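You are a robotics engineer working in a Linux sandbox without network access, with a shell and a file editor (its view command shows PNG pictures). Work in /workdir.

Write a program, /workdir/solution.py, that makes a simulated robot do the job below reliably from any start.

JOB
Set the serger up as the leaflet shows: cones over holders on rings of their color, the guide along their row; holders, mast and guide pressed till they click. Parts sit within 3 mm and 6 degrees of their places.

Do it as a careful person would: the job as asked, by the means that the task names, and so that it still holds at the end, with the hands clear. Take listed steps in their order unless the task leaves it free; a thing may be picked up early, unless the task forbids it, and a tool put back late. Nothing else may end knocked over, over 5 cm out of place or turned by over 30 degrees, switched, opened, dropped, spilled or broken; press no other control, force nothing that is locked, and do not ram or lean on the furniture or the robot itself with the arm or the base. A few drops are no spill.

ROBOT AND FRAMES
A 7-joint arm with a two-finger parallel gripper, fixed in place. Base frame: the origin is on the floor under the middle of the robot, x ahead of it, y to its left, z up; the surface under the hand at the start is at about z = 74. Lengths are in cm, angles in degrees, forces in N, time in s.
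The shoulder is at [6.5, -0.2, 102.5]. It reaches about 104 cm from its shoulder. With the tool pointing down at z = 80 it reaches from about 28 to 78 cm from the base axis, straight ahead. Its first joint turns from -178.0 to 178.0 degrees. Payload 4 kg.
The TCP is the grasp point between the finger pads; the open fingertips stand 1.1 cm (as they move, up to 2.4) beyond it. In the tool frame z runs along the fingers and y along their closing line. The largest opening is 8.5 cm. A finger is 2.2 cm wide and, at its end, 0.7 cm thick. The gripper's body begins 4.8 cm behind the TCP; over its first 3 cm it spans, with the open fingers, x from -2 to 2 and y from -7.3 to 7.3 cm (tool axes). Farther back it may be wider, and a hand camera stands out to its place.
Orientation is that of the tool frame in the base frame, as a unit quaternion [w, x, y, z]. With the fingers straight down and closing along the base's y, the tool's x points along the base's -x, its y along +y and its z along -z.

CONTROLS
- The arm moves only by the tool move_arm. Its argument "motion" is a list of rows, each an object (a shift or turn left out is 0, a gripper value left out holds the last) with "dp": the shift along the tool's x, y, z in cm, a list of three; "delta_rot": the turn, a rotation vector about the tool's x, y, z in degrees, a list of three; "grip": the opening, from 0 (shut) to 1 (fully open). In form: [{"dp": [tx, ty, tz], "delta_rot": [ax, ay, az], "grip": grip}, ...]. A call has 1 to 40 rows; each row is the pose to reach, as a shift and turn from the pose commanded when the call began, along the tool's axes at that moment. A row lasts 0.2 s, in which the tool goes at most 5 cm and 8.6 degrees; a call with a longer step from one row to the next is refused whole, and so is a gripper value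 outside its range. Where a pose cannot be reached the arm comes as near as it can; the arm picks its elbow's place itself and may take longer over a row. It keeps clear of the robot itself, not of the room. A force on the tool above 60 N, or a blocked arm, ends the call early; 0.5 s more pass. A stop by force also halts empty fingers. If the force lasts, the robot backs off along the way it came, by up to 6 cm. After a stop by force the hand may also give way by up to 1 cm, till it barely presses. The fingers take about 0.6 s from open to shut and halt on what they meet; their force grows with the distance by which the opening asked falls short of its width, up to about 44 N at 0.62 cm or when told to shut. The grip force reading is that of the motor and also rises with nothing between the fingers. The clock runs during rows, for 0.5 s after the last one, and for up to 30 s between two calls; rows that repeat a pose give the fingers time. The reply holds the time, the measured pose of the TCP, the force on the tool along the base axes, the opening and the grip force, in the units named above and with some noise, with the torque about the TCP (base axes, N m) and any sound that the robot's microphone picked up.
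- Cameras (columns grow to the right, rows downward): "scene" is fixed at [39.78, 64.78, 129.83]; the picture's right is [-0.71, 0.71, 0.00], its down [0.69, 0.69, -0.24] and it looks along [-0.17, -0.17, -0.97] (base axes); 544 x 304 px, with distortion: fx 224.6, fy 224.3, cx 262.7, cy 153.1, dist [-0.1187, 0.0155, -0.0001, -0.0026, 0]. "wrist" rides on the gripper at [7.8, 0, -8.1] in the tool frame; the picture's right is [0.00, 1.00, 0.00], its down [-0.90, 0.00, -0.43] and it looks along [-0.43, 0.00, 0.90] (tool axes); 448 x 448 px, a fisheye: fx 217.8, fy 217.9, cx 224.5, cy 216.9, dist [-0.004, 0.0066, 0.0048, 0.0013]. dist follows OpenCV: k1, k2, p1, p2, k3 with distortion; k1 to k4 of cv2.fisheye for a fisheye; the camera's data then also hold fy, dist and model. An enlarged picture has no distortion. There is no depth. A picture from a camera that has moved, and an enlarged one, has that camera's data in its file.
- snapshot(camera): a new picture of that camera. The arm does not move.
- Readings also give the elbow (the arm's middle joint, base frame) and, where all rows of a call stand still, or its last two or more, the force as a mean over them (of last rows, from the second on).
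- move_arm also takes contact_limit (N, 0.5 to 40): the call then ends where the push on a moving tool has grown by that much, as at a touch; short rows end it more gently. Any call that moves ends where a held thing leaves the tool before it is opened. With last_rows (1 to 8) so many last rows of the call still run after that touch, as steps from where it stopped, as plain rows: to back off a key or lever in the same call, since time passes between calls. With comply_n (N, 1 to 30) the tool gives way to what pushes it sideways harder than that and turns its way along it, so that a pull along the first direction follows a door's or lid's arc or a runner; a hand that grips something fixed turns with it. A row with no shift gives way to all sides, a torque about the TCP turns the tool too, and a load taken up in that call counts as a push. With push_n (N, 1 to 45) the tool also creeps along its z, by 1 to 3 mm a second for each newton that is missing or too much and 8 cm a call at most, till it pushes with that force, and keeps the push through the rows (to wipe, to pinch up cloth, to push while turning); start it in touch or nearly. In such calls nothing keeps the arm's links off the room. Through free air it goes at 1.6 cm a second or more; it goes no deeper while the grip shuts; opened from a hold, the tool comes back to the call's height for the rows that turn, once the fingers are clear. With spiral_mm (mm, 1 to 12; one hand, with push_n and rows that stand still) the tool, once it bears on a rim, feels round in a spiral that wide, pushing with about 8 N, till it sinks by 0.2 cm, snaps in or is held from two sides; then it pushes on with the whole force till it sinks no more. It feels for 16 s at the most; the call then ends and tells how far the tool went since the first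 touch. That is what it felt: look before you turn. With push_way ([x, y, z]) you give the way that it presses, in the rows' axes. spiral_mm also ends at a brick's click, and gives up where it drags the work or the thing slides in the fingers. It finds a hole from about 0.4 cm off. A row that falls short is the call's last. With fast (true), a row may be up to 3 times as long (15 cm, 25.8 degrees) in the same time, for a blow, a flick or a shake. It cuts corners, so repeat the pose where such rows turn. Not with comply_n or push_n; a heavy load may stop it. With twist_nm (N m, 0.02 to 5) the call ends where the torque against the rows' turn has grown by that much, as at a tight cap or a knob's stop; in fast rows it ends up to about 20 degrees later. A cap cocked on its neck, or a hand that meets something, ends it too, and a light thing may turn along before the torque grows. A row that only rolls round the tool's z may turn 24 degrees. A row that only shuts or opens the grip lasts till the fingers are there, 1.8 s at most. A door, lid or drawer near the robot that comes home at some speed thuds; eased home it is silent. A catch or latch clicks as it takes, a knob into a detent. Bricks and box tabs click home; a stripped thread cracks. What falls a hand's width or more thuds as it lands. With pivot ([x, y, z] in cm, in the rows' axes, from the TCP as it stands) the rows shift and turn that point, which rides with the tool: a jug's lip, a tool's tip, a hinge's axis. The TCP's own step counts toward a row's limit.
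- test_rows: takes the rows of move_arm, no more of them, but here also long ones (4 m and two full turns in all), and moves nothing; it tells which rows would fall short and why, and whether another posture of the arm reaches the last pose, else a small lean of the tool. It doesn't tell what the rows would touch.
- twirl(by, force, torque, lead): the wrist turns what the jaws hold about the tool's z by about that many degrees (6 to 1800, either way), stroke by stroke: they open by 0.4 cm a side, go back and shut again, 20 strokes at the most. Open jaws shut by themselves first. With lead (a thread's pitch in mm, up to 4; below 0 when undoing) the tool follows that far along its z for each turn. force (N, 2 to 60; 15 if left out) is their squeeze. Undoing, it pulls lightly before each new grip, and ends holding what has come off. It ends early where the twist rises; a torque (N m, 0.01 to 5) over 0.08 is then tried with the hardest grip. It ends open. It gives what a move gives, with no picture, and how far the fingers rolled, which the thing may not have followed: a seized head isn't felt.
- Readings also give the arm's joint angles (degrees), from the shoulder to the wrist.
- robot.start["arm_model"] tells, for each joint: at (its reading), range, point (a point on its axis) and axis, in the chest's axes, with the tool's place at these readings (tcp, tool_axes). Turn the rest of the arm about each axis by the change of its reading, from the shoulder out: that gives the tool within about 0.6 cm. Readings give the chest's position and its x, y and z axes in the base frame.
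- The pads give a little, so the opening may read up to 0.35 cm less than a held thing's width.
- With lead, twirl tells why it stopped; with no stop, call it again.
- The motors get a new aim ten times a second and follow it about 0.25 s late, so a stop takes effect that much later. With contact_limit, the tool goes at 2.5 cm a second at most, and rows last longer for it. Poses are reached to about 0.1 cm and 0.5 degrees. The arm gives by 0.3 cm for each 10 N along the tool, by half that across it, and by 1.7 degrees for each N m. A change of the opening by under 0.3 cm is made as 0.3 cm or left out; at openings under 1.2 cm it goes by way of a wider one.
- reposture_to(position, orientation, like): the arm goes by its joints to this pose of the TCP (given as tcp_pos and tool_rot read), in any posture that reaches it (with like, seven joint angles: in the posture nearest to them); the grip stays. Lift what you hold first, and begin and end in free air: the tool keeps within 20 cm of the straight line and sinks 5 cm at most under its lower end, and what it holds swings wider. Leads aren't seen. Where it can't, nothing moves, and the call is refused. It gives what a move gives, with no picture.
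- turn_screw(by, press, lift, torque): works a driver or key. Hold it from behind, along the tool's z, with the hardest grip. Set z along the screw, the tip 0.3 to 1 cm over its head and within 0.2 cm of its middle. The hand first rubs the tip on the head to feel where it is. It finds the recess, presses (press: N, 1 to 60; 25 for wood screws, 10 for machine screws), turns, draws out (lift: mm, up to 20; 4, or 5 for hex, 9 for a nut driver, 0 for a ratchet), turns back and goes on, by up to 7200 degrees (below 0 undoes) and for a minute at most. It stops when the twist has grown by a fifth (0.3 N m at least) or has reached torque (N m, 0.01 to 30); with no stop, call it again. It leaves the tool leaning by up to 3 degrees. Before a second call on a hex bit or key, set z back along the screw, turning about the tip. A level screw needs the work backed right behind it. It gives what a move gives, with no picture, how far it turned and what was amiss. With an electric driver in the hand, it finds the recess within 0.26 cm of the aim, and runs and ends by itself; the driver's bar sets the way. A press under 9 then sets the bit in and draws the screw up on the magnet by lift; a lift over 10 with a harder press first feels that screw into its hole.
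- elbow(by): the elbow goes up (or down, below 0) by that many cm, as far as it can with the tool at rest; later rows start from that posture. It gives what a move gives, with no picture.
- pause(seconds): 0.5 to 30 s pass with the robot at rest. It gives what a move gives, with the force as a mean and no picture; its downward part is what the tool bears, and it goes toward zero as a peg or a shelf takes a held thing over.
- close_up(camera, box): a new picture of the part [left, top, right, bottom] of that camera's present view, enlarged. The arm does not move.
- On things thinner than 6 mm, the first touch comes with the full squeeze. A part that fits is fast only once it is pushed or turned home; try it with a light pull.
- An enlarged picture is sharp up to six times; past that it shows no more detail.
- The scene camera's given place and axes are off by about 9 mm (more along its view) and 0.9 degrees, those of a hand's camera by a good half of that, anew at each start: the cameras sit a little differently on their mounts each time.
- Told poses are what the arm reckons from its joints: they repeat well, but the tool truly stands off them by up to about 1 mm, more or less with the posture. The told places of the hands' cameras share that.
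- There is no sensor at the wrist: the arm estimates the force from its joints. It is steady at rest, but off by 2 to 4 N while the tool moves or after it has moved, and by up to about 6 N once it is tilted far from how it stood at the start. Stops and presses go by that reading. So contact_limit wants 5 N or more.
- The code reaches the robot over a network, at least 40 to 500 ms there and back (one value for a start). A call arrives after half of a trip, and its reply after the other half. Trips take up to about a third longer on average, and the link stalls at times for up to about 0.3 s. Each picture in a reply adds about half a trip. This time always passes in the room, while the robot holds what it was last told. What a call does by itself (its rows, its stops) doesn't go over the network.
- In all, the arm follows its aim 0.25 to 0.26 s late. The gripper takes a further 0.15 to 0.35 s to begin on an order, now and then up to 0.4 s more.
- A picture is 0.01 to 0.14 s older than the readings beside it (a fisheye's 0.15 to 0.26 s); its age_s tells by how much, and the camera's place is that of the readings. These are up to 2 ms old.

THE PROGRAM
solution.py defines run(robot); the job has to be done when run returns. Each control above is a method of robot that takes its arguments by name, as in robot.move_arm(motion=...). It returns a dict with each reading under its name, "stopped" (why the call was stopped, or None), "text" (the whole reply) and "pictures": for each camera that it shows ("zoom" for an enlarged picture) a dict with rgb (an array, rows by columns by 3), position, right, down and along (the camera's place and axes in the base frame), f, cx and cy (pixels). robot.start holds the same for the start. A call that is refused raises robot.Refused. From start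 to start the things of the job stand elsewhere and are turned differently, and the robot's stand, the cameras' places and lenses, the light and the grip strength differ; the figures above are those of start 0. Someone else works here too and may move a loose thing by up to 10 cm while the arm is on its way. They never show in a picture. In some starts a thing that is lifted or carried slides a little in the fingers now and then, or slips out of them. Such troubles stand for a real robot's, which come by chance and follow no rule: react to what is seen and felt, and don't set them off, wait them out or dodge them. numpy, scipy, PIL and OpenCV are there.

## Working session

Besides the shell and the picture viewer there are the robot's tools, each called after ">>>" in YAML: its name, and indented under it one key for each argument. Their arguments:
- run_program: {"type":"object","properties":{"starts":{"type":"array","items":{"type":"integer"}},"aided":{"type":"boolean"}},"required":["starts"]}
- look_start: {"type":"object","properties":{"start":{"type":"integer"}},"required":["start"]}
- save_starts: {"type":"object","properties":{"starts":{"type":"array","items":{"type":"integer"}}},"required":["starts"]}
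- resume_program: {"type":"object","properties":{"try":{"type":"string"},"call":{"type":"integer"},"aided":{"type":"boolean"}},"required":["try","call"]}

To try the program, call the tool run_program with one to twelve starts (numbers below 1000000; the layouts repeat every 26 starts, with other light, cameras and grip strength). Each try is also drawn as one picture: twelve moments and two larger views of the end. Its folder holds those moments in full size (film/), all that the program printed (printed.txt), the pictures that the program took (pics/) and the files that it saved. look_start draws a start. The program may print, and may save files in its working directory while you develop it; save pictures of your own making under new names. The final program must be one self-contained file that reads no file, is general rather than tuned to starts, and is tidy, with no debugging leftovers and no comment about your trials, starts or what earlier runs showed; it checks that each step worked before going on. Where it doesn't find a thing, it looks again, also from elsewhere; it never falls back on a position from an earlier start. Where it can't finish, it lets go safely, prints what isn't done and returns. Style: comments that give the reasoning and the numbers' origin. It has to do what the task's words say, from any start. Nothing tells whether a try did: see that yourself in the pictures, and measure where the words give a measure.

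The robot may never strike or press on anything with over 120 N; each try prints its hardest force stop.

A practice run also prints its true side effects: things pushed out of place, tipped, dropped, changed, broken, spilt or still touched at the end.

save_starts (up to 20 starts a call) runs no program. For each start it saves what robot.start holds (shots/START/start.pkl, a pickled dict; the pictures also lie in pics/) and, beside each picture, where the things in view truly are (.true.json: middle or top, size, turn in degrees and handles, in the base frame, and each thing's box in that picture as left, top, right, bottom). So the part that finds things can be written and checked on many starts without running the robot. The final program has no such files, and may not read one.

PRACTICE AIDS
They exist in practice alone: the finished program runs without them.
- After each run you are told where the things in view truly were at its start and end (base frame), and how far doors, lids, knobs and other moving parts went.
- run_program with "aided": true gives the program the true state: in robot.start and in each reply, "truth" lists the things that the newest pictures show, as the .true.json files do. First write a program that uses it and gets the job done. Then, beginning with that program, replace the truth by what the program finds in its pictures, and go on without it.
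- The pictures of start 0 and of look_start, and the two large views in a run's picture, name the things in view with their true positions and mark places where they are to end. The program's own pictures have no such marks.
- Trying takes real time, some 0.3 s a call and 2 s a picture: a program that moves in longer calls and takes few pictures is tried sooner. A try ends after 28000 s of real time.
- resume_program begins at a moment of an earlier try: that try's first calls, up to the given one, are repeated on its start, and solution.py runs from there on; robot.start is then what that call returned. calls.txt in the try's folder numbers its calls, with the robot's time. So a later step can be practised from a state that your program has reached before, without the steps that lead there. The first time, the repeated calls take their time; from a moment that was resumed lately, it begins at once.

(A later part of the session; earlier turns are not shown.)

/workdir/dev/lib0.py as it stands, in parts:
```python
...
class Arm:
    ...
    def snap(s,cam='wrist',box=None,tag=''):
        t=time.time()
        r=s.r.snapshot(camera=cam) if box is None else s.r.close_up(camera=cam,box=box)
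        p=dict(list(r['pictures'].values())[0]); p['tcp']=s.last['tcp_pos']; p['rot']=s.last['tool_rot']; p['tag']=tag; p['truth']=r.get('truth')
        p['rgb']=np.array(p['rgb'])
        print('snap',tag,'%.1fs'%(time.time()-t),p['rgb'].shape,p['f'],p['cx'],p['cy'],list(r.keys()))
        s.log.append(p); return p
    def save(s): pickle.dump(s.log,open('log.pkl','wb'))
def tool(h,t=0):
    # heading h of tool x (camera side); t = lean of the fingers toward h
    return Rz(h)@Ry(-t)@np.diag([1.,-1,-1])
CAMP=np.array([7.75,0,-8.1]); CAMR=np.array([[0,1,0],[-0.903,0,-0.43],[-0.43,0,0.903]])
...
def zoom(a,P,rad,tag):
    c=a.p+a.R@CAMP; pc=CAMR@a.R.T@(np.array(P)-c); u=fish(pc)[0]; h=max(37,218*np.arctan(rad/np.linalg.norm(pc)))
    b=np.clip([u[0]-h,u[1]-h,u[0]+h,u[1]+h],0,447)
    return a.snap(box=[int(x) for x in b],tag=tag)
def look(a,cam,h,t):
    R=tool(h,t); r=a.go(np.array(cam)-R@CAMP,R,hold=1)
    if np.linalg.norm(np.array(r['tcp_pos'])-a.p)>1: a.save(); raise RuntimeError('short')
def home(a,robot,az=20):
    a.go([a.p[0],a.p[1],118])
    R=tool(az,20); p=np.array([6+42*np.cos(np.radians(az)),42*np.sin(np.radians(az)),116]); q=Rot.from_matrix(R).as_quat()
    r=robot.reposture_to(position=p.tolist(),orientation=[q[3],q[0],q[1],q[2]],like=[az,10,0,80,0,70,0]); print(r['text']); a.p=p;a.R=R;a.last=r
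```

```bash
cd /workdir && cat >> dev/lib0.py <<'E'
def reach(p,R):
    W=np.array(p)-30.95*R[:,2]-[6,0,102.48]; D=np.linalg.norm(W); rho=np.hypot(*W[:2])
    if D>73.4: return D,999,0
    el=np.arctan2(W[2],rho)-np.arccos((D*D+31.43**2-42.08**2)/(2*D*31.43))
    f=np.r_[W[:2]/rho*np.cos(el),np.sin(el)]
    return round(D,1),round(np.degrees(np.arccos(f@R[:,2])),1),round(np.degrees(np.arctan2(W[1],W[0])))
E
cat > /tmp/t.py <<'E'
exec(open('/workdir/dev/lib0.py').read())
for cam,h,t in [((48,28,118),20,25),((40,35,118),-60,35),((55,33,116),-110,20),((50,33,115),-110,5),((42,26,116),10,35),((52,24,116),100,20),((52,28,115),170,0),((48,28,118),90,15),((45,-10,120),0,25),((40,-25,115),50,35),((54,-22,115),110,10),((42,-14,115),0,25),((50,-14,115),-90,15)]:
    R=tool(h,t); print(cam,h,t,np.array(cam)-R@CAMP,reach(np.array(cam)-R@CAMP,R))
E
python3 /tmp/t.py
cat dev/lib0.py > solution.py; cat >> solution.py <<'E'
def run(robot):
    a=Arm(robot); home(a,robot)
    a.snap(tag='home'); a.snap('scene')
    C=np.array([50,23,76.])
    for cam,h,t in [((48,28,118),20,25),((40,35,118),-60,35),((50,33,115),-110,5),((42,26,116),10,35),((52,24,116),100,20),((52,28,115),170,0),((48,28,118),90,15)]:
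        look(a,cam,h,t); a.snap(tag='ringsF'); zoom(a,C,17,'rings'); zoom(a,C+[-7,0,0],8,'rings'); zoom(a,C+[7,0,0],8,'rings'); zoom(a,C+[0,-5,2],5,'socket'); zoom(a,[52,5,90],22,'body')
        zoom(a,[43.3,35.8,76],4,'holder'); zoom(a,[52.9,34.1,80],7,'cone'); zoom(a,[58.2,46.4,96],4,'mast')
        a.snap('scene',box=[260,0,544,200],tag='arm')
    for cam,h,t in [((45,-10,120),0,25),((40,-25,115),50,35),((54,-22,115),110,10),((42,-14,115),0,25),((50,-14,115),-90,15)]:
        look(a,cam,h,t); a.snap(tag='frontF'); zoom(a,[52,5,88],22,'body'); zoom(a,[43,-8,75],7,'tray'); zoom(a,[47.6,-24.3,76.5],7,'catcher'); zoom(a,[53.7,-13.6,75.2],13,'guide'); zoom(a,[53.7,-13.6,75.2],4,'guide')
    a.save()
E
```

```text
(48, 28, 118) 20 25 [ 44.61646999  26.76849579 107.3836154 ] (np.float64(47.7), np.float64(50.4), 40)
(40, 35, 118) -60 35 [ 39.1487704   36.47437292 106.91965106] (np.float64(64.5), np.float64(103.9), 65)
(55, 33, 116) -110 20 [ 56.54328198  37.2401324  105.73783366] (np.float64(78.78014151844391), 999, 0)
(50, 33, 115) -110 5 [ 52.39911651  39.59151842 106.25536594] (np.float64(72.2), np.float64(110.4), 42)
(42, 26, 116) 10 35 [ 40.32340497  25.70437106 104.91965106] (np.float64(39.6), np.float64(41.9), 53)
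(52, 24, 116) 100 20 [ 52.7835448   19.55629664 105.73783366] (np.float64(59.1), np.float64(80.4), 11)
(52, 28, 115) 170 0 [ 59.63226009  26.65422662 106.9       ] (np.float64(69.6), np.float64(98.6), 26)
(48, 28, 118) 90 15 [ 48.          22.61050911 108.17015321] (np.float64(57.0), np.float64(77.5), 19)
(45, -10, 120) 0 25 [ 41.39932257 -10.         109.3836154 ] (np.float64(42.7), np.float64(55.3), -24)
(40, -25, 115) 50 35 [ 38.90568031 -26.30415942 103.91965106] (np.float64(52.7), np.float64(83.3), -62)
(54, -22, 115) 110 10 [ 56.12931817 -27.8502536  105.67728382] (np.float64(70.1), np.float64(106.3), -32)
(42, -14, 115) 0 25 [ 38.39932257 -14.         104.3836154 ] (np.float64(38.3), np.float64(48.9), -36)
(50, -14, 115) -90 15 [ 50.          -8.61050911 105.17015321] (np.float64(54.8), np.float64(76.8), -1)
```

>>> run_program:
  starts: [5]
  aided: true

```text
start 5: the program ran to its end; ended at 119 s after 116 calls; force stops 0; side effects: none; picture: runs/006_start5/film.png
truly, at the start (base frame, cm): serger cone middle [43.6, 45.7, 79.6], turned -133.0 degrees; serger cone middle [52.9, 34.1, 79.6], turned -110.0 degrees; serger cone middle [32.6, 43.9, 79.6], turned 130.0 degrees; serger cone middle [63.6, 58.3, 79.6], turned 103.0 degrees; trim catcher middle [47.6, -24.3, 76.5], turned -144.0 degrees; cone holder middle [43.3, 35.8, 76.0], turned 160.0 degrees; cone holder middle [30.1, 16.4, 76.0], turned -26.0 degrees; cone holder middle [52.2, 60.8, 76.0], turned 129.0 degrees; cone holder middle [67.8, 39.9, 76.0], turned 42.0 degrees; thread mast middle [58.2, 46.4, 87.0], turned -81.0 degrees; thread guide middle [53.7, -13.6, 75.2], turned 2.0 degrees
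truly, at the end (base frame, cm): serger cone middle [43.6, 45.7, 79.6], turned -133.0 degrees; serger cone middle [52.9, 34.1, 79.6], turned -110.0 degrees; serger cone middle [32.6, 43.9, 79.6], turned 130.0 degrees; serger cone middle [63.6, 58.3, 79.6], turned 103.0 degrees; trim catcher middle [47.6, -24.3, 76.5], turned -144.0 degrees; cone holder middle [43.3, 35.8, 76.0], turned 160.0 degrees; cone holder middle [30.1, 16.4, 76.0], turned -26.0 degrees; cone holder middle [52.2, 60.8, 76.0], turned 129.0 degrees; cone holder middle [67.8, 39.9, 76.0], turned 42.0 degrees; thread mast middle [58.2, 46.4, 87.0], turned -81.0 degrees; thread guide middle [53.7, -13.6, 75.2], turned 2.0 degrees
ed', 'text', '2.31 times; it has an f, cx and cy of its own', 'truth', 'pictures']
snap guide 0.5s (448, 448, 3) 996.6 149.5 754.3 ['stopped', 'text', '4.58 times; it has an f, cx and cy of its own', 'truth', 'pictures']
go [ 38.4  -14.   104.38] {} 1.7s | time_s: 106.9; tcp_pos: [38.4, -13.99, 104.44]; tool_rot: [0.001, 0.976, 0.0, 0.217]; ft_force: [0.9, -2.0, 0.1]; ft_torque: [0.14, 0.13, 0.28]; grip_width: 8.52; finger_force: 0.1; joint angles: [3.5, -10.2, 33.4, 120.2, -9.3, 46.8, 35.8] | None [("joints allow a turn about the tool's z of", [220.0, -230.0])]
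snap frontF 0.7s (448, 448, 3) 217.8 224.5 216.9 ['stopped', 'text', 'taken', 'truth', 'pictures']
snap body 0.6s (448, 448, 3) 176.2 377.7 377.7 ['stopped', 'text', '0.81 times; it has an f, cx and cy of its own', 'truth', 'pictures']
snap tray 0.6s (448, 448, 3) 1238.5 421.5 268.7 ['stopped', 'text', '5.69 times; it has an f, cx and cy of its own', 'truth', 'pictures']
snap catcher 0.5s (448, 448, 3) 1145.2 -98.0 419.1 ['stopped', 'text', '5.26 times; it has an f, cx and cy of its own', 'truth', 'pictures']
snap guide 0.5s (448, 448, 3) 619.3 232.9 441.6 ['stopped', 'text', '2.84 times; it has an f, cx and cy of its own', 'truth', 'pictures']
snap guide 0.5s (448, 448, 3) 1171.7 239.0 599.0 ['stopped', 'text', '5.38 times; it has an f, cx and cy of its own', 'truth', 'pictures']
go [ 50.    -8.61 105.17] {} 1.5s | time_s: 114.6; tcp_pos: [50.02, -8.61, 105.13]; tool_rot: [-0.092, -0.7, 0.702, -0.093]; ft_force: [0.6, -1.5, -0.2]; ft_torque: [0.23, 0.04, 0.1]; grip_width: 8.52; finger_force: 0.1; joint angles: [8.5, 18.6, 13.1, 85.2, 11.3, 75.8, -88.8] | None [("joints allow a turn about the tool's z of", [150.0, -310.0])]
snap frontF 0.7s (448, 448, 3) 217.8 224.5 216.9 ['stopped', 'text', 'taken', 'truth', 'pictures']
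snap body 0.6s (448, 448, 3) 104.4 223.8 223.8 ['stopped', 'text', '0.48 times; it has an f, cx and cy of its own', 'truth', 'pictures']
snap tray 0.6s (448, 448, 3) 1248.6 2.8 272.4 ['stopped', 'text', '5.73 times; it has an f, cx and cy of its own', 'truth', 'pictures']
snap catcher 0.6s (448, 448, 3) 994.0 153.0 723.6 ['stopped', 'text', '4.56 times; it has an f, cx and cy of its own', 'truth', 'pictures']
snap guide 0.5s (448, 448, 3) 622.3 297.1 355.6 ['stopped', 'text', '2.86 times; it has an f, cx and cy of its own', 'truth', 'pictures']
snap guide 0.6s (448, 448, 3) 1234.5 349.3 452.9 ['stopped', 'text', '5.67 times; it has an f, cx and cy of its own', 'truth', 'pictures']
```

```bash
cd /workdir && cat > dev/lmont.py <<'E'
import sys,cv2,numpy as np,pickle
def mont(ims,cols,out='/tmp/a.png'):
    H=max(i.shape[0] for i in ims); W=max(i.shape[1] for i in ims)
    ims=[cv2.copyMakeBorder(i,0,H-i.shape[0],0,W-i.shape[1],0) for i in ims]
    while len(ims)%cols: ims.append(ims[0]*0)
    cv2.imwrite(out,np.vstack([np.hstack(ims[r:r+cols]) for r in range(0,len(ims),cols)]))
if __name__=='__main__':
    L=pickle.load(open(sys.argv[1]+'/log.pkl','rb')); out=sys.argv[2]; cols=int(sys.argv[3]); sz=int(sys.argv[4]); ims=[]
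    for t in sys.argv[5:]:
        for i,p in enumerate(L):
            if p['tag']==t or str(i)==t:
                im=p['rgb'][...,::-1].copy(); s=sz/max(im.shape[:2]); im=cv2.resize(im,None,fx=s,fy=s,interpolation=cv2.INTER_CUBIC if s>1 else cv2.INTER_AREA)
                cv2.putText(im,f"{i} {p['tag']}",(4,16),0,.5,(0,255,255),1); ims.append(im)
    mont(ims,cols,out)
E
python3 dev/lmont.py runs/006_start5 /tmp/a.png 7 270 socket holder cone mast; python3 dev/lmont.py runs/006_start5 /tmp/b.png 5 340 tray catcher guide;  python3 dev/lmont.py runs/006_start5 /tmp/c.png 3 544 arm
```

```text
(no output)
```

View /tmp/a.png

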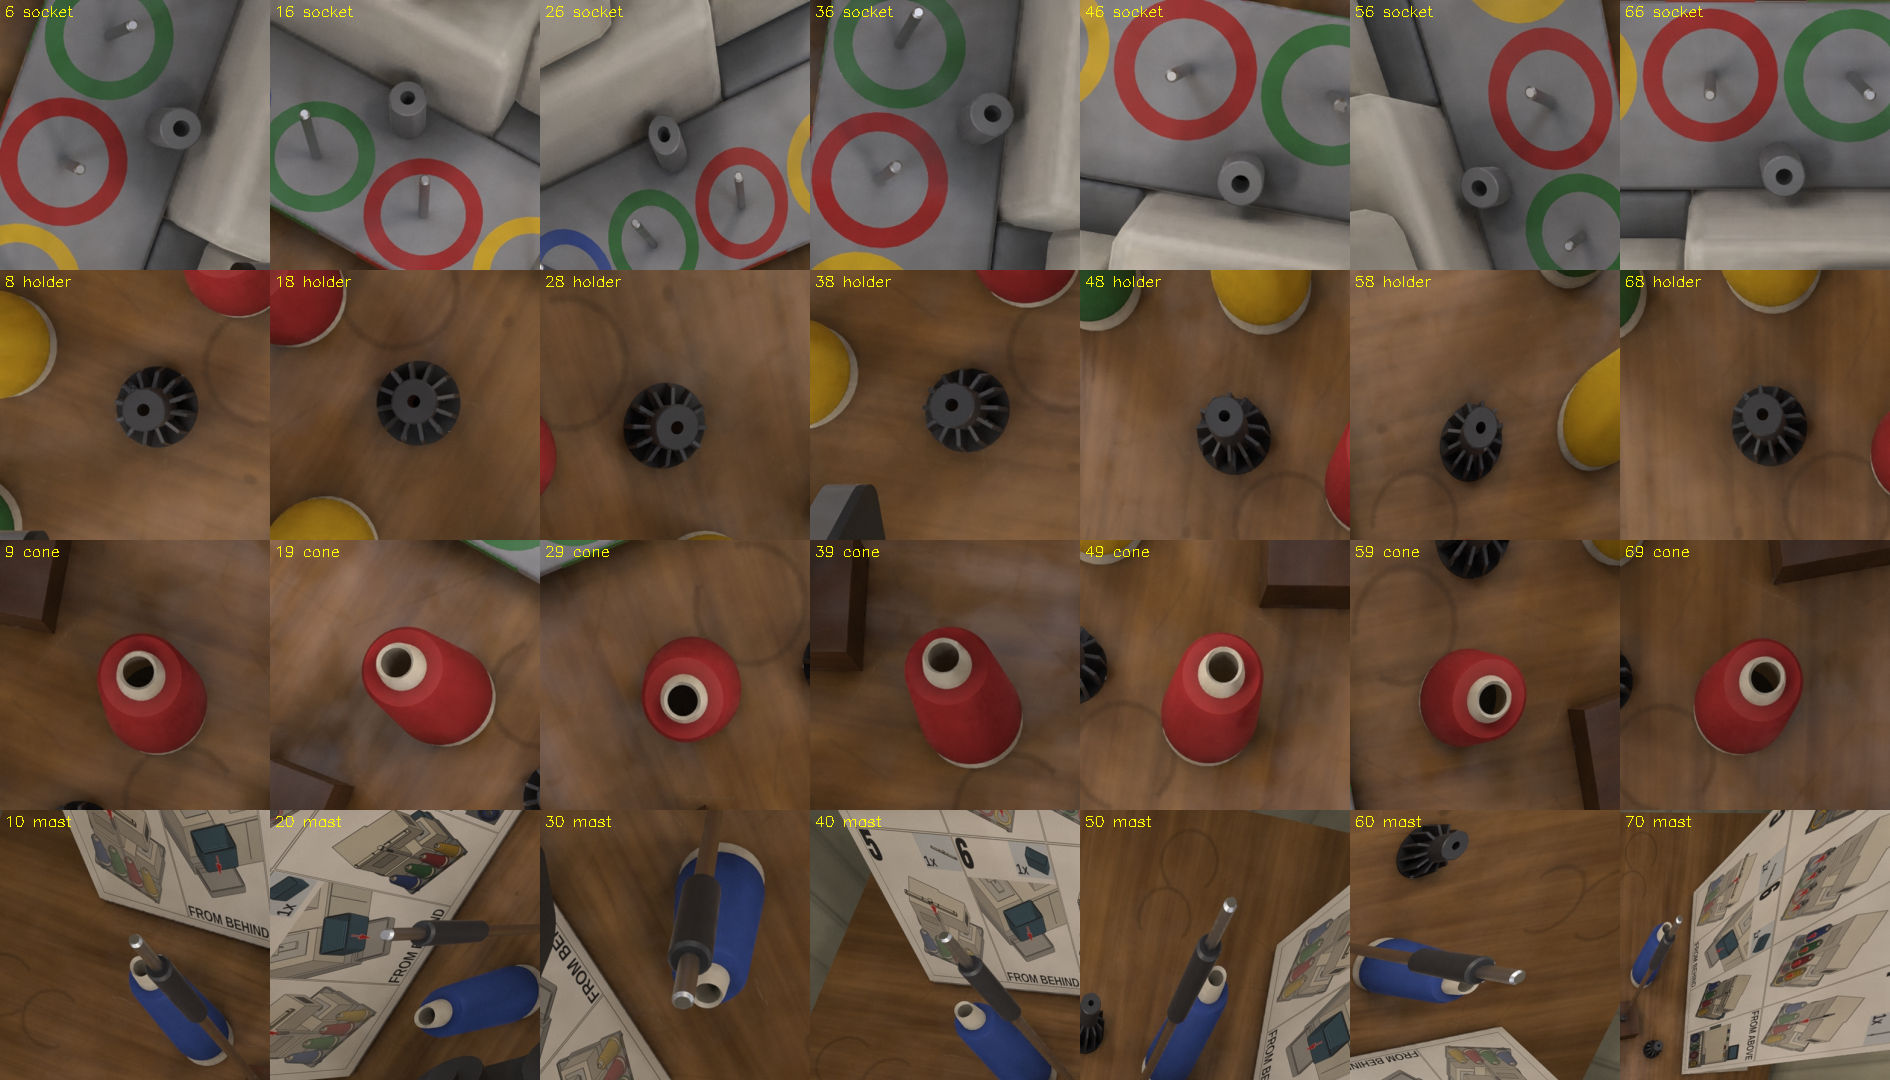

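View /tmp/b.png

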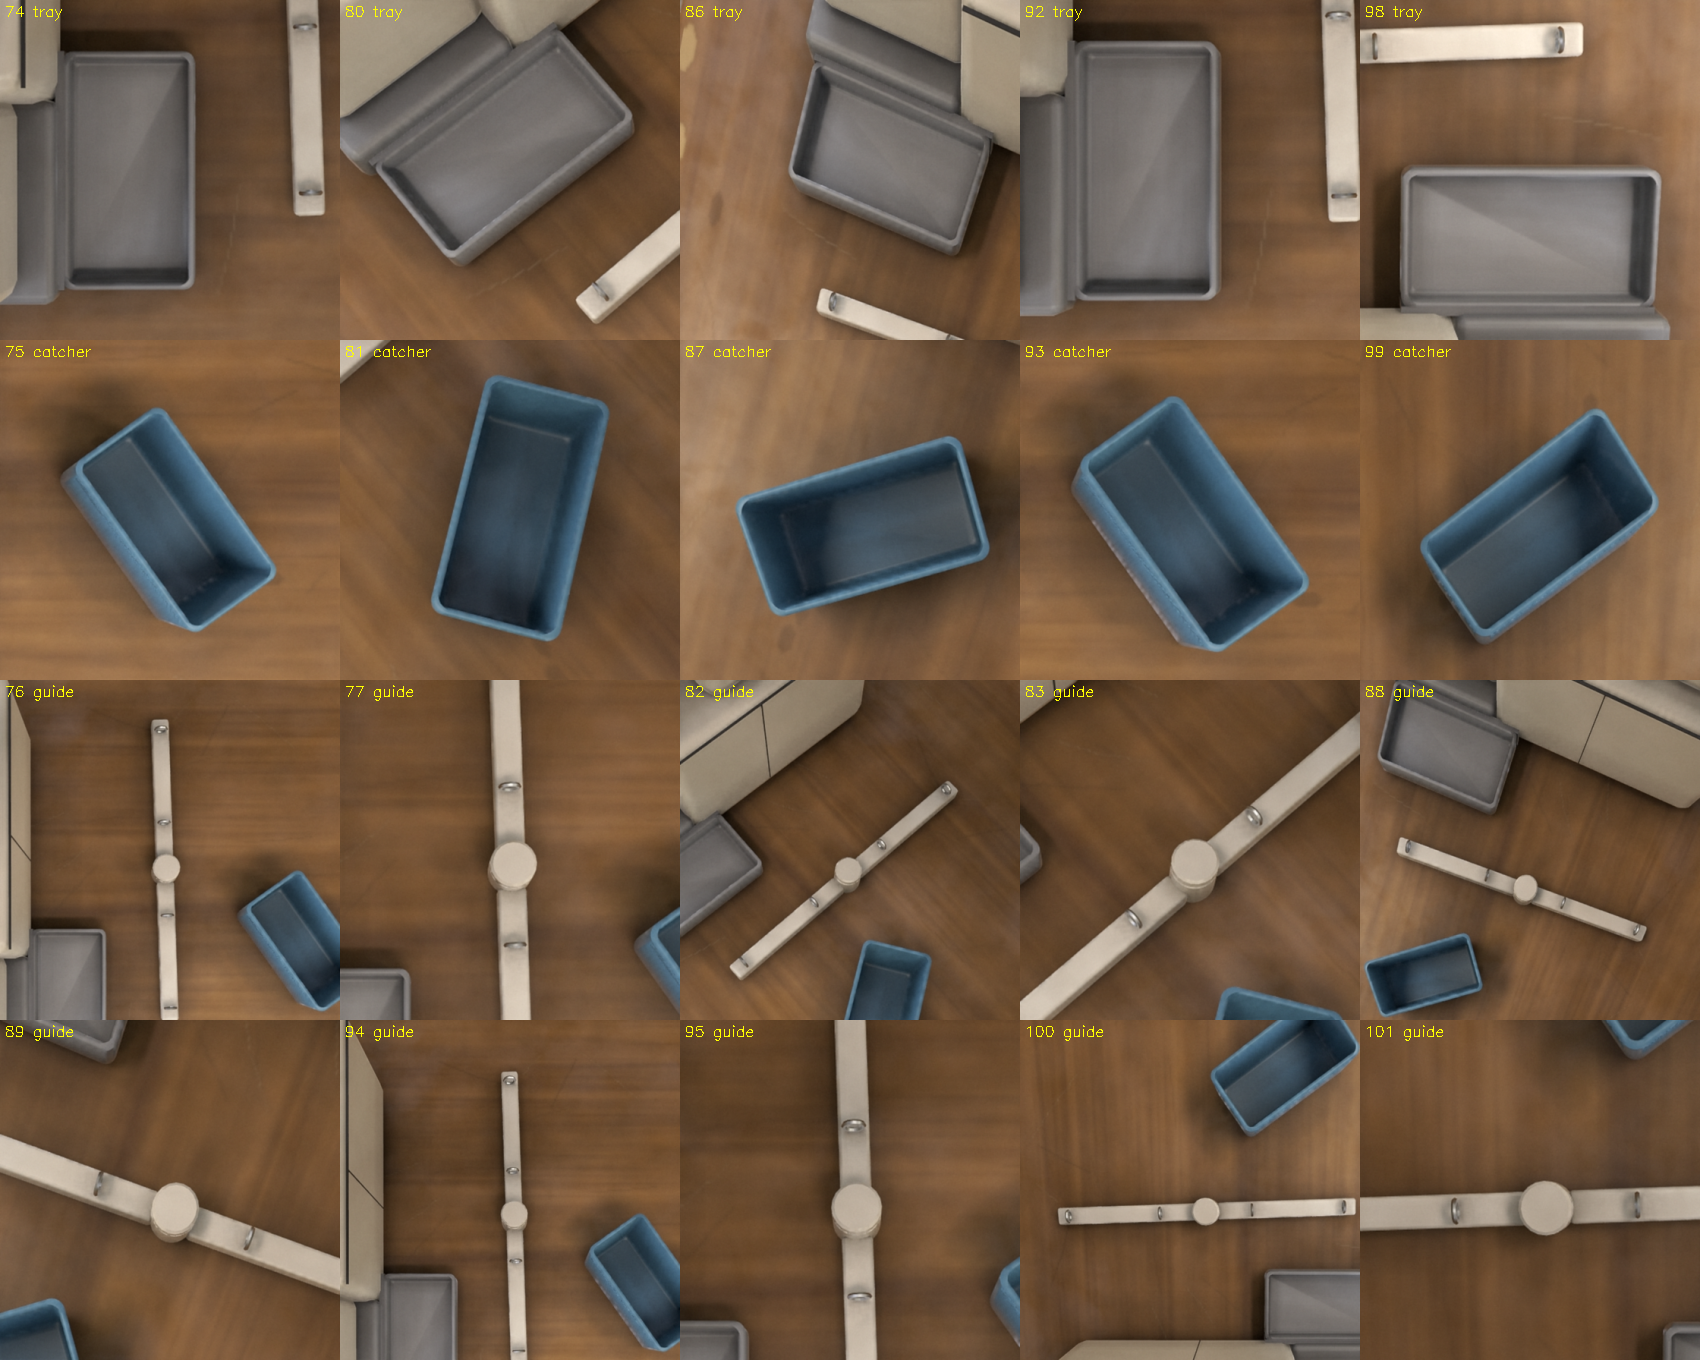

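View /tmp/c.png

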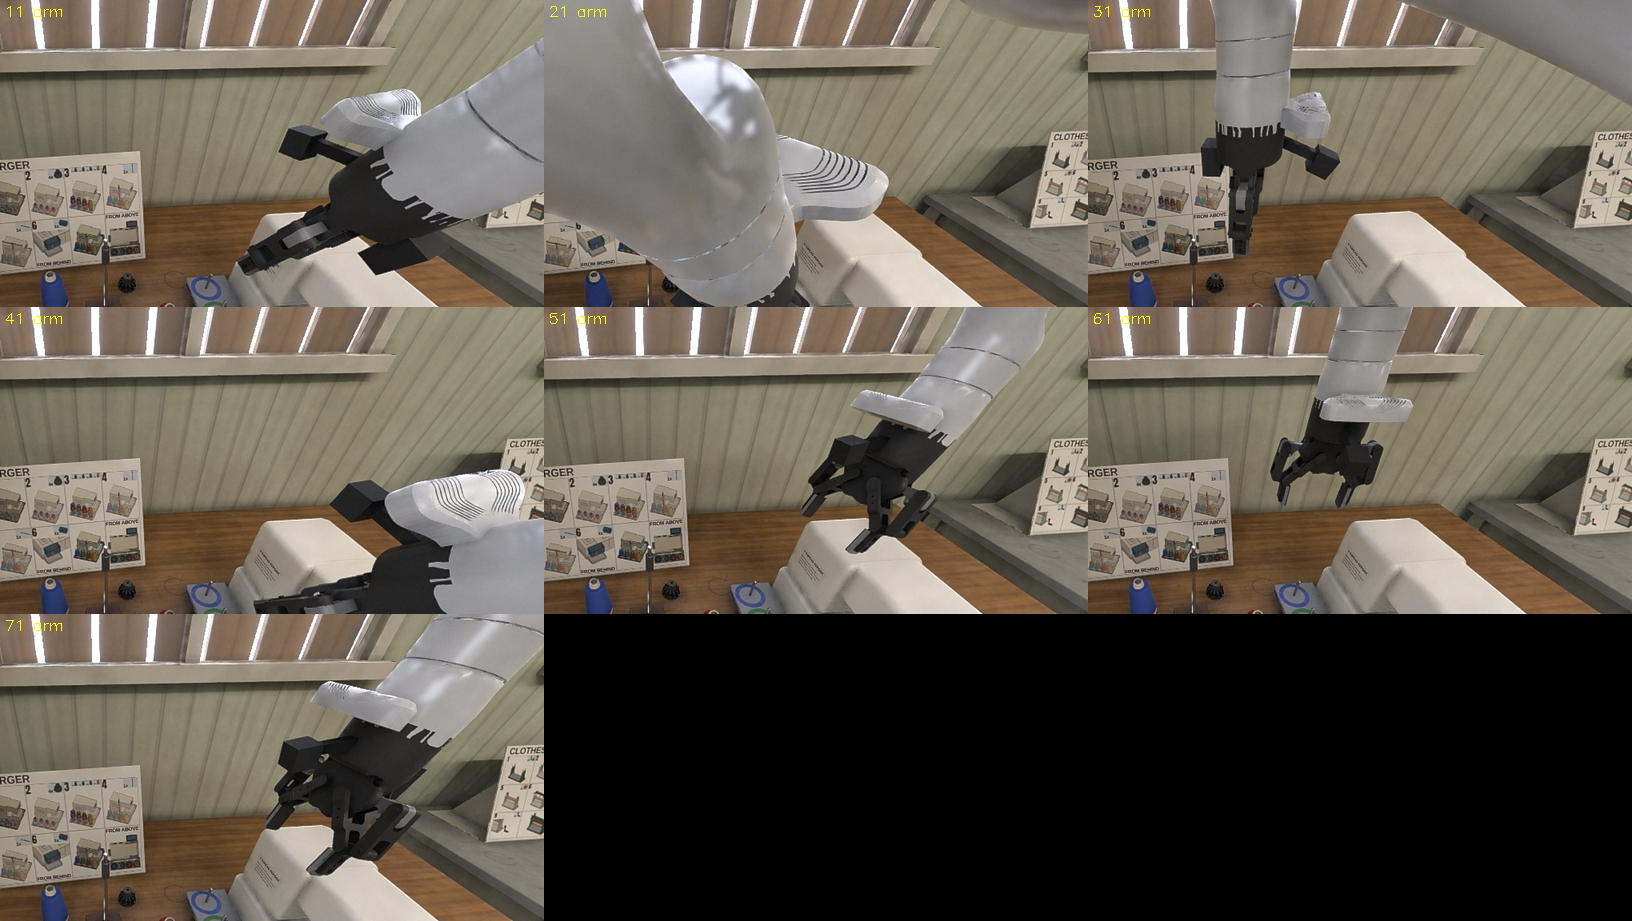

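```bash
cd /workdir && cat > dev/geo.py <<'E'
import numpy as np,cv2,pickle
from scipy.spatial.transform import Rotation as Rot
from scipy.optimize import least_squares
from scipy.ndimage import map_coordinates
import sys; sys.path.insert(0,'/workdir/dev')
from lmont import mont
np.set_printoptions(precision=3,suppress=True,linewidth=150)
def Rz(a): return Rot.from_euler('z',a,degrees=True).as_matrix()
class Cam:
    def __init__(s,p,m=np.zeros(6)):
        s.p=p; A=np.array([p['right'],p['down'],p['along']]); s.c=p['position']+A.T@m[:3]; s.A=Rot.from_rotvec(m[3:6],degrees=True).as_matrix()@A; s.rgb=p['rgb']
    def proj(s,P):
        q=(np.asarray(P)-s.c)@s.A.T; p=s.p
        if p.get('model')=='fisheye':
            r=np.hypot(q[...,0],q[...,1]); th=np.arctan2(r,q[...,2]); k=p['dist']; td=th*(1+k[0]*th**2+k[1]*th**4+k[2]*th**6+k[3]*th**8); n=q[...,:2]*(td/np.maximum(r,1e-9))[...,None]
        else: n=q[...,:2]/q[...,2:]
        return n*[p['f'],p.get('fy',p['f'])]+[p['cx'],p['cy']]
    def ray(s,u):
        p=s.p; u=np.asarray(u,float); n=(u-[p['cx'],p['cy']])/p['f']; d=np.concatenate([n,np.ones(n.shape[:-1]+(1,))],-1)@s.A; return d/np.linalg.norm(d,axis=-1,keepdims=True)
    def plane(s,u,z):
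        d=s.ray(u); return s.c+d*((z-s.c[2])/d[...,2:])
    def sample(s,P):
        u=s.proj(P).astype(np.float32); return cv2.remap(s.rgb,u[...,0],u[...,1],cv2.INTER_LINEAR)
def tri(cams,us):
    A=np.zeros((3,3));b=np.zeros(3)
    for c,u in zip(cams,us):
        d=c.ray(u); M=np.eye(3)-np.outer(d,d); A+=M;b+=M@c.c
    return np.linalg.solve(A,b)
E
cat > /tmp/ba.py <<'E'
exec(open('/workdir/dev/geo.py').read())
L=pickle.load(open('/workdir/runs/006_start5/log.pkl','rb'))
P=[p for p in L if p['tag']=='rings']
ims=[]
for p in P[::3]:
    x,y=np.meshgrid(np.arange(30,72,.1),np.arange(35,10,-.1)); ims.append(Cam(p).sample(np.dstack([x,y,x*0+76]))[...,::-1])
mont(ims,3)
E
python3 /tmp/ba.py; python3 dev/lmont.py runs/006_start5 /tmp/b.png 4 448 body
```

```text
(no output)
```

View /tmp/a.png

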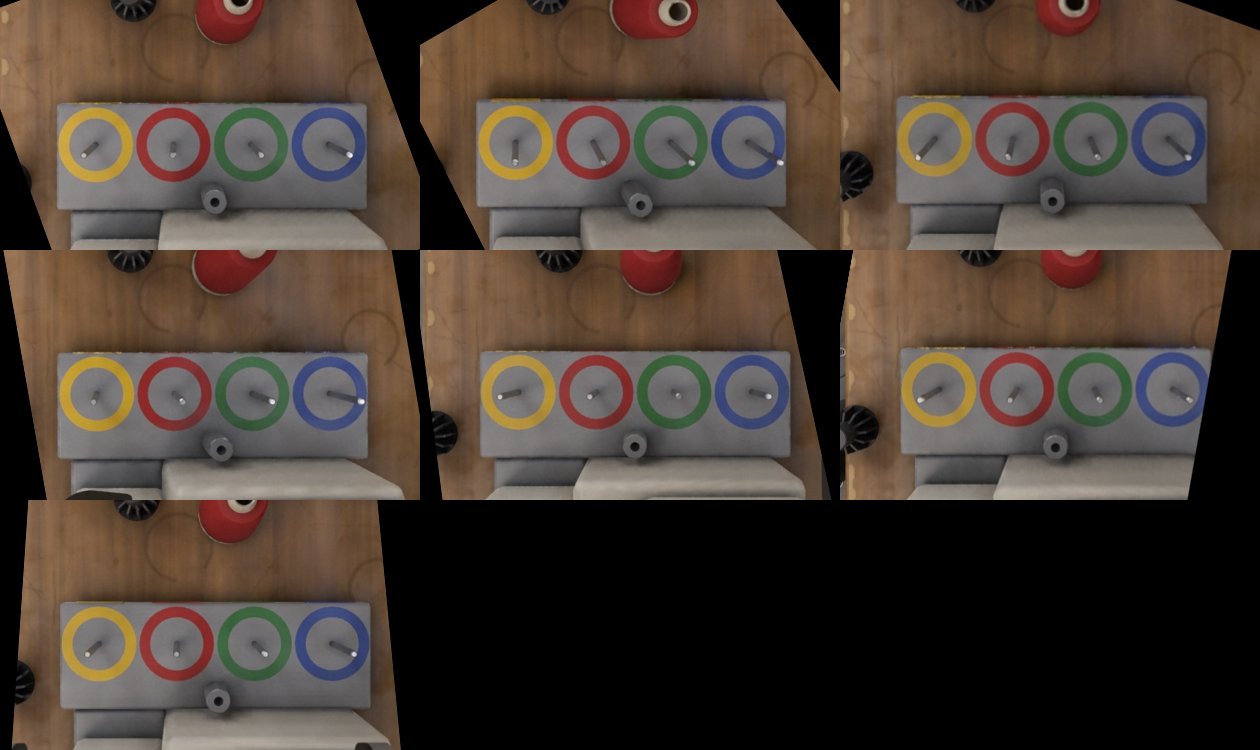

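```bash
cd /workdir && cat > /tmp/ba.py <<'E'
exec(open('/workdir/dev/geo.py').read())
L=pickle.load(open('/workdir/runs/006_start5/log.pkl','rb'))
P=[p for p in L if p['tag'] in('rings',)]
W=np.array([[.5,.5,-1],[1,-.5,-.5],[-.5,1,-.5],[-.5,-.5,1]])
def edges(p,x,w):
    cam=Cam(p,x[:6]); out=[]
    for k in range(4):
        c=np.r_[x[6:9]]+Rz(x[9])@[(k-1.5)*x[10],0,0]
        a=np.radians(np.arange(0,360,6)); d=np.c_[np.cos(a),np.sin(a),0*a]
        for j,sg in((0,1),(1,-1)):
            t=np.linspace(-w,w,41); Q=c+d[:,None]*(x[11+j]+t)[None,:,None]; u=cam.proj(Q)
            ok=((u>2)&(u<445)).all((1,2))
            f=map_coordinates(cv2.GaussianBlur(p['rgb']@W[k],(0,0),1),[u[...,1],u[...,0]],order=1)*sg
            g=np.gradient(f,axis=1); g2=np.maximum(g-.5*g.max(1,keepdims=True),0); tt=(g2*t).sum(1)/(g2.sum(1)+1e-9)
            ok&=(f[:,-1]-f[:,0])>15
            e=cam.proj(c+d*(x[11+j]+tt)[:,None])[ok]
            out+= [(k,j,*q) for q in e]
    return np.array(out)
x=np.r_[np.zeros(6),51.5,20.8,76,0,7.8,2.7,3.7]
def res(x,E,sep=False):
    R=[]
    for p,e in zip(P,E):
        Q=Cam(p,x[:6]).plane(e[:,2:],x[8]); c=x[6:9]+np.outer((e[:,0]-1.5)*x[10],Rz(x[9])[:,0]); r=np.linalg.norm(Q-c,axis=1); rr=r-np.where(e[:,1],x[12],x[11]); R.append(rr)
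        if sep: print(np.linalg.lstsq(np.c_[((Q-c)/r[:,None])[:,:2],r*0+1],rr,rcond=None)[0],rr.std().round(3),len(rr))
    return np.concatenate(R)
for w in(.6,.35,.35):
    E=[edges(p,x,w) for p in P]; s=least_squares(res,x,args=(E,),loss='cauchy',f_scale=.06); x=s.x; print(x,np.median(abs(s.fun)))
res(x,E,True); np.save('/tmp/x.npy',x)
for p in P[::3]:
    R=Rot.from_quat(np.roll(p['rot'],-1)).as_matrix(); print(R.T@(p['position']-p['tcp']),R.T@p['along'],R.T@p['right'])
E
python3 /tmp/ba.py
```

```text
[-0.31  -0.129 -0.265 -0.114 -0.059 -0.103 51.189 21.077 77.193 -0.031  7.597  2.591  3.634] 0.011343537060554354
[-0.31  -0.131 -0.261 -0.114 -0.057 -0.109 51.188 21.078 77.199 -0.043  7.595  2.591  3.632] 0.011178755281962438
[-0.31  -0.131 -0.261 -0.114 -0.057 -0.109 51.188 21.078 77.199 -0.043  7.595  2.591  3.632] 0.011149988160753299
[ 0.012 -0.013  0.   ] 0.018 480
[-0.005 -0.036  0.005] 0.029 251
[ 0.003 -0.025  0.001] 0.023 256
[ 0.025 -0.005 -0.001] 0.023 475
[0.005 0.012 0.002] 0.017 267
[-0.01   0.003  0.002] 0.014 270
[ 0.018 -0.014  0.   ] 0.029 480
[-0.006 -0.     0.004] 0.015 276
[0.004 0.002 0.001] 0.023 303
[-0.001 -0.001  0.001] 0.015 478
[-0.031 -0.016  0.004] 0.025 238
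[-0.023 -0.02   0.004] 0.025 267
[-0.018  0.011  0.001] 0.019 480
[ 0.003 -0.002  0.006] 0.007 231
[-0.006  0.012  0.001] 0.015 248
[ 0.007  0.01  -0.002] 0.016 464
[0.016 0.014 0.   ] 0.016 217
[0.031 0.027 0.002] 0.033 249
[-0.024  0.015 -0.001] 0.023 480
[-0.013  0.007 -0.001] 0.011 227
[-0.014  0.002  0.001] 0.017 254
[ 7.71   0.019 -8.167] [-0.429 -0.001  0.903] [-0.001  1.     0.   ]
[ 7.625 -0.012 -8.163] [-0.431 -0.     0.902] [0.002 1.    0.001]
[ 7.69  -0.001 -8.148] [-0.432  0.001  0.902] [ 0.001  1.    -0.   ]
[ 7.711 -0.02  -8.125] [-0.43  -0.001  0.903] [-0.002  1.     0.   ]
[ 7.678 -0.024 -8.148] [-0.429 -0.001  0.903] [-0.001  1.     0.   ]
[ 7.681 -0.032 -8.12 ] [-0.43   0.001  0.903] [-0.     1.    -0.001]
[ 7.696 -0.018 -8.133] [-0.428 -0.001  0.904] [0.001 1.    0.001]
```

```bash
cd /workdir && cat > /tmp/ms.py <<'E'
exec(open('/workdir/dev/geo.py').read())
L=pickle.load(open('/workdir/runs/006_start5/log.pkl','rb')); X=np.load('/tmp/x.npy'); O=np.r_[X[6:8],0]; RS=Rz(X[9])
def cams(*tags): return [Cam(p,X[:6]) for i,p in enumerate(L) if p['tag'] in tags or i in tags]
def grid(c,hx,hy,z,n=400,org=O,R=RS):
    s=2*max(hx,hy)/n; x,y=np.meshgrid(c[0]+np.arange(-hx,hx,s),c[1]-np.arange(-hy,hy,s)); return np.dstack([x,y,x*0+z])@R.T+org
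def sweep(C,c,h,zs,**k):
    sc=[]
    for z in zs:
        I=np.array([q.sample(grid(c,h,h,z,40,**k)).mean(2).ravel() for q in C]); I=I[I.min(1)>0]; I-=I.mean(1,keepdims=True); I/=np.linalg.norm(I,axis=1,keepdims=True); sc.append((I.mean(0)**2).sum())
    return zs[np.argmax(sc)].round(2),round(max(sc),2)
def show(C,c,h,z,tick=1,gain=1.3,**k):
    im=np.mean([q.sample(grid(c,h,h,z,**k)) for q in C],0)[...,::-1]; im=np.clip(im*gain,0,255).astype(np.uint8).copy(); s=200/h
    for ax in (0,1):
        for t in np.arange(np.ceil((c[ax]-h)/tick)*tick,c[ax]+h,tick):
            if ax==0: u=int(round(200+(t-c[0])*s)); im[::4,u]=(0,255,0); cv2.putText(im,'%g'%t,(u+1,395),0,.35,(0,255,255))
            else: u=min(399,int(round(200-(t-c[1])*s))); im[u,::4]=(0,255,0); cv2.putText(im,'%g'%t,(0,u),0,.35,(0,255,255))
    cv2.putText(im,'z=%g'%z,(300,15),0,.5,(255,255,255)); return im
E
cat > /tmp/t.py <<'E'
exec(open('/tmp/ms.py').read())
ims=[]
S=cams('socket')
for c in([-3.8,0],[3.8,0]): print('pin',sweep(S,c,.5,np.arange(79,84,.05)))
z=sweep(S,[0,-4.6],1,np.arange(78,84,.05)); print('socket',z); ims.append(show(S,[0,-4.6],2,z[0],.5,2)); ims.append(show(S,[-3.8,0],1,sweep(S,[-3.8,0],.5,np.arange(79,84,.05))[0],.2))
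k=dict(org=np.array([43.3,35.8,0])); H=cams('holder'); z=sweep(H,[0,0],.8,np.arange(76,80,.05),**k); print('holder',z); ims.append(show(H,[0,0],3,z[0],.5,2.5,**k));ims.append(show(H,[0,0],3,74.2,.5,2.5,**k))
k=dict(org=np.array([52.9,34.1,0])); H=cams('cone'); z=sweep(H,[0,0],1,np.arange(83,87,.05),**k); print('cone',z); ims.append(show(H,[0,0],3,z[0],.5,**k)); ims.append(show(H,[0,0],3,84,.5,**k))
k=dict(org=np.array([53.7,-13.6,0])); H=cams(77,83,89,95,101); ims.append(show(H,[0,0],3,76.5,.5,1,**k)); z=sweep(H,[2.5,0],1,np.arange(73,78,.05),**k); print('bar',z);ims.append(show(H,[2,0],3,z[0],.5,1,**k))
T=cams('tray'); 
for c in ([-13,-28],[-3,-28]): z=sweep(T,c,1.2,np.arange(74,79,.05)); print('tray',z)
for z in (75,75.6,76.2,76.8): ims.append(show(T,[-8,-26],7,z,1,1.5))
mont(ims,4)
E
python3 /tmp/t.py
```

```text
pin (np.float64(82.15), np.float64(0.72))
pin (np.float64(82.2), np.float64(0.86))
socket (np.float64(80.1), np.float64(0.96))Traceback (most recent call last):
  File "/tmp/t.py", line 5, in <module>
    z=sweep(S,[0,-4.6],1,np.arange(78,84,.05)); print('socket',z); ims.append(show(S,[0,-4.6],2,z[0],.5,2)); ims.append(show(S,[-3.8,0],1,sweep(S,[-3.8,0],.5,np.arange(79,84,.05))[0],.2))
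                                                                                                                        ~~~~^^^^^^^^^^^^^^^^^^^^^^^^^^^^^^^^^^^^^^^^^^^^^^^^^^^^^^^^^^^^^^
  File "<string>", line 15, in show
IndexError: index 400 is out of bounds for axis 1 with size 400
```

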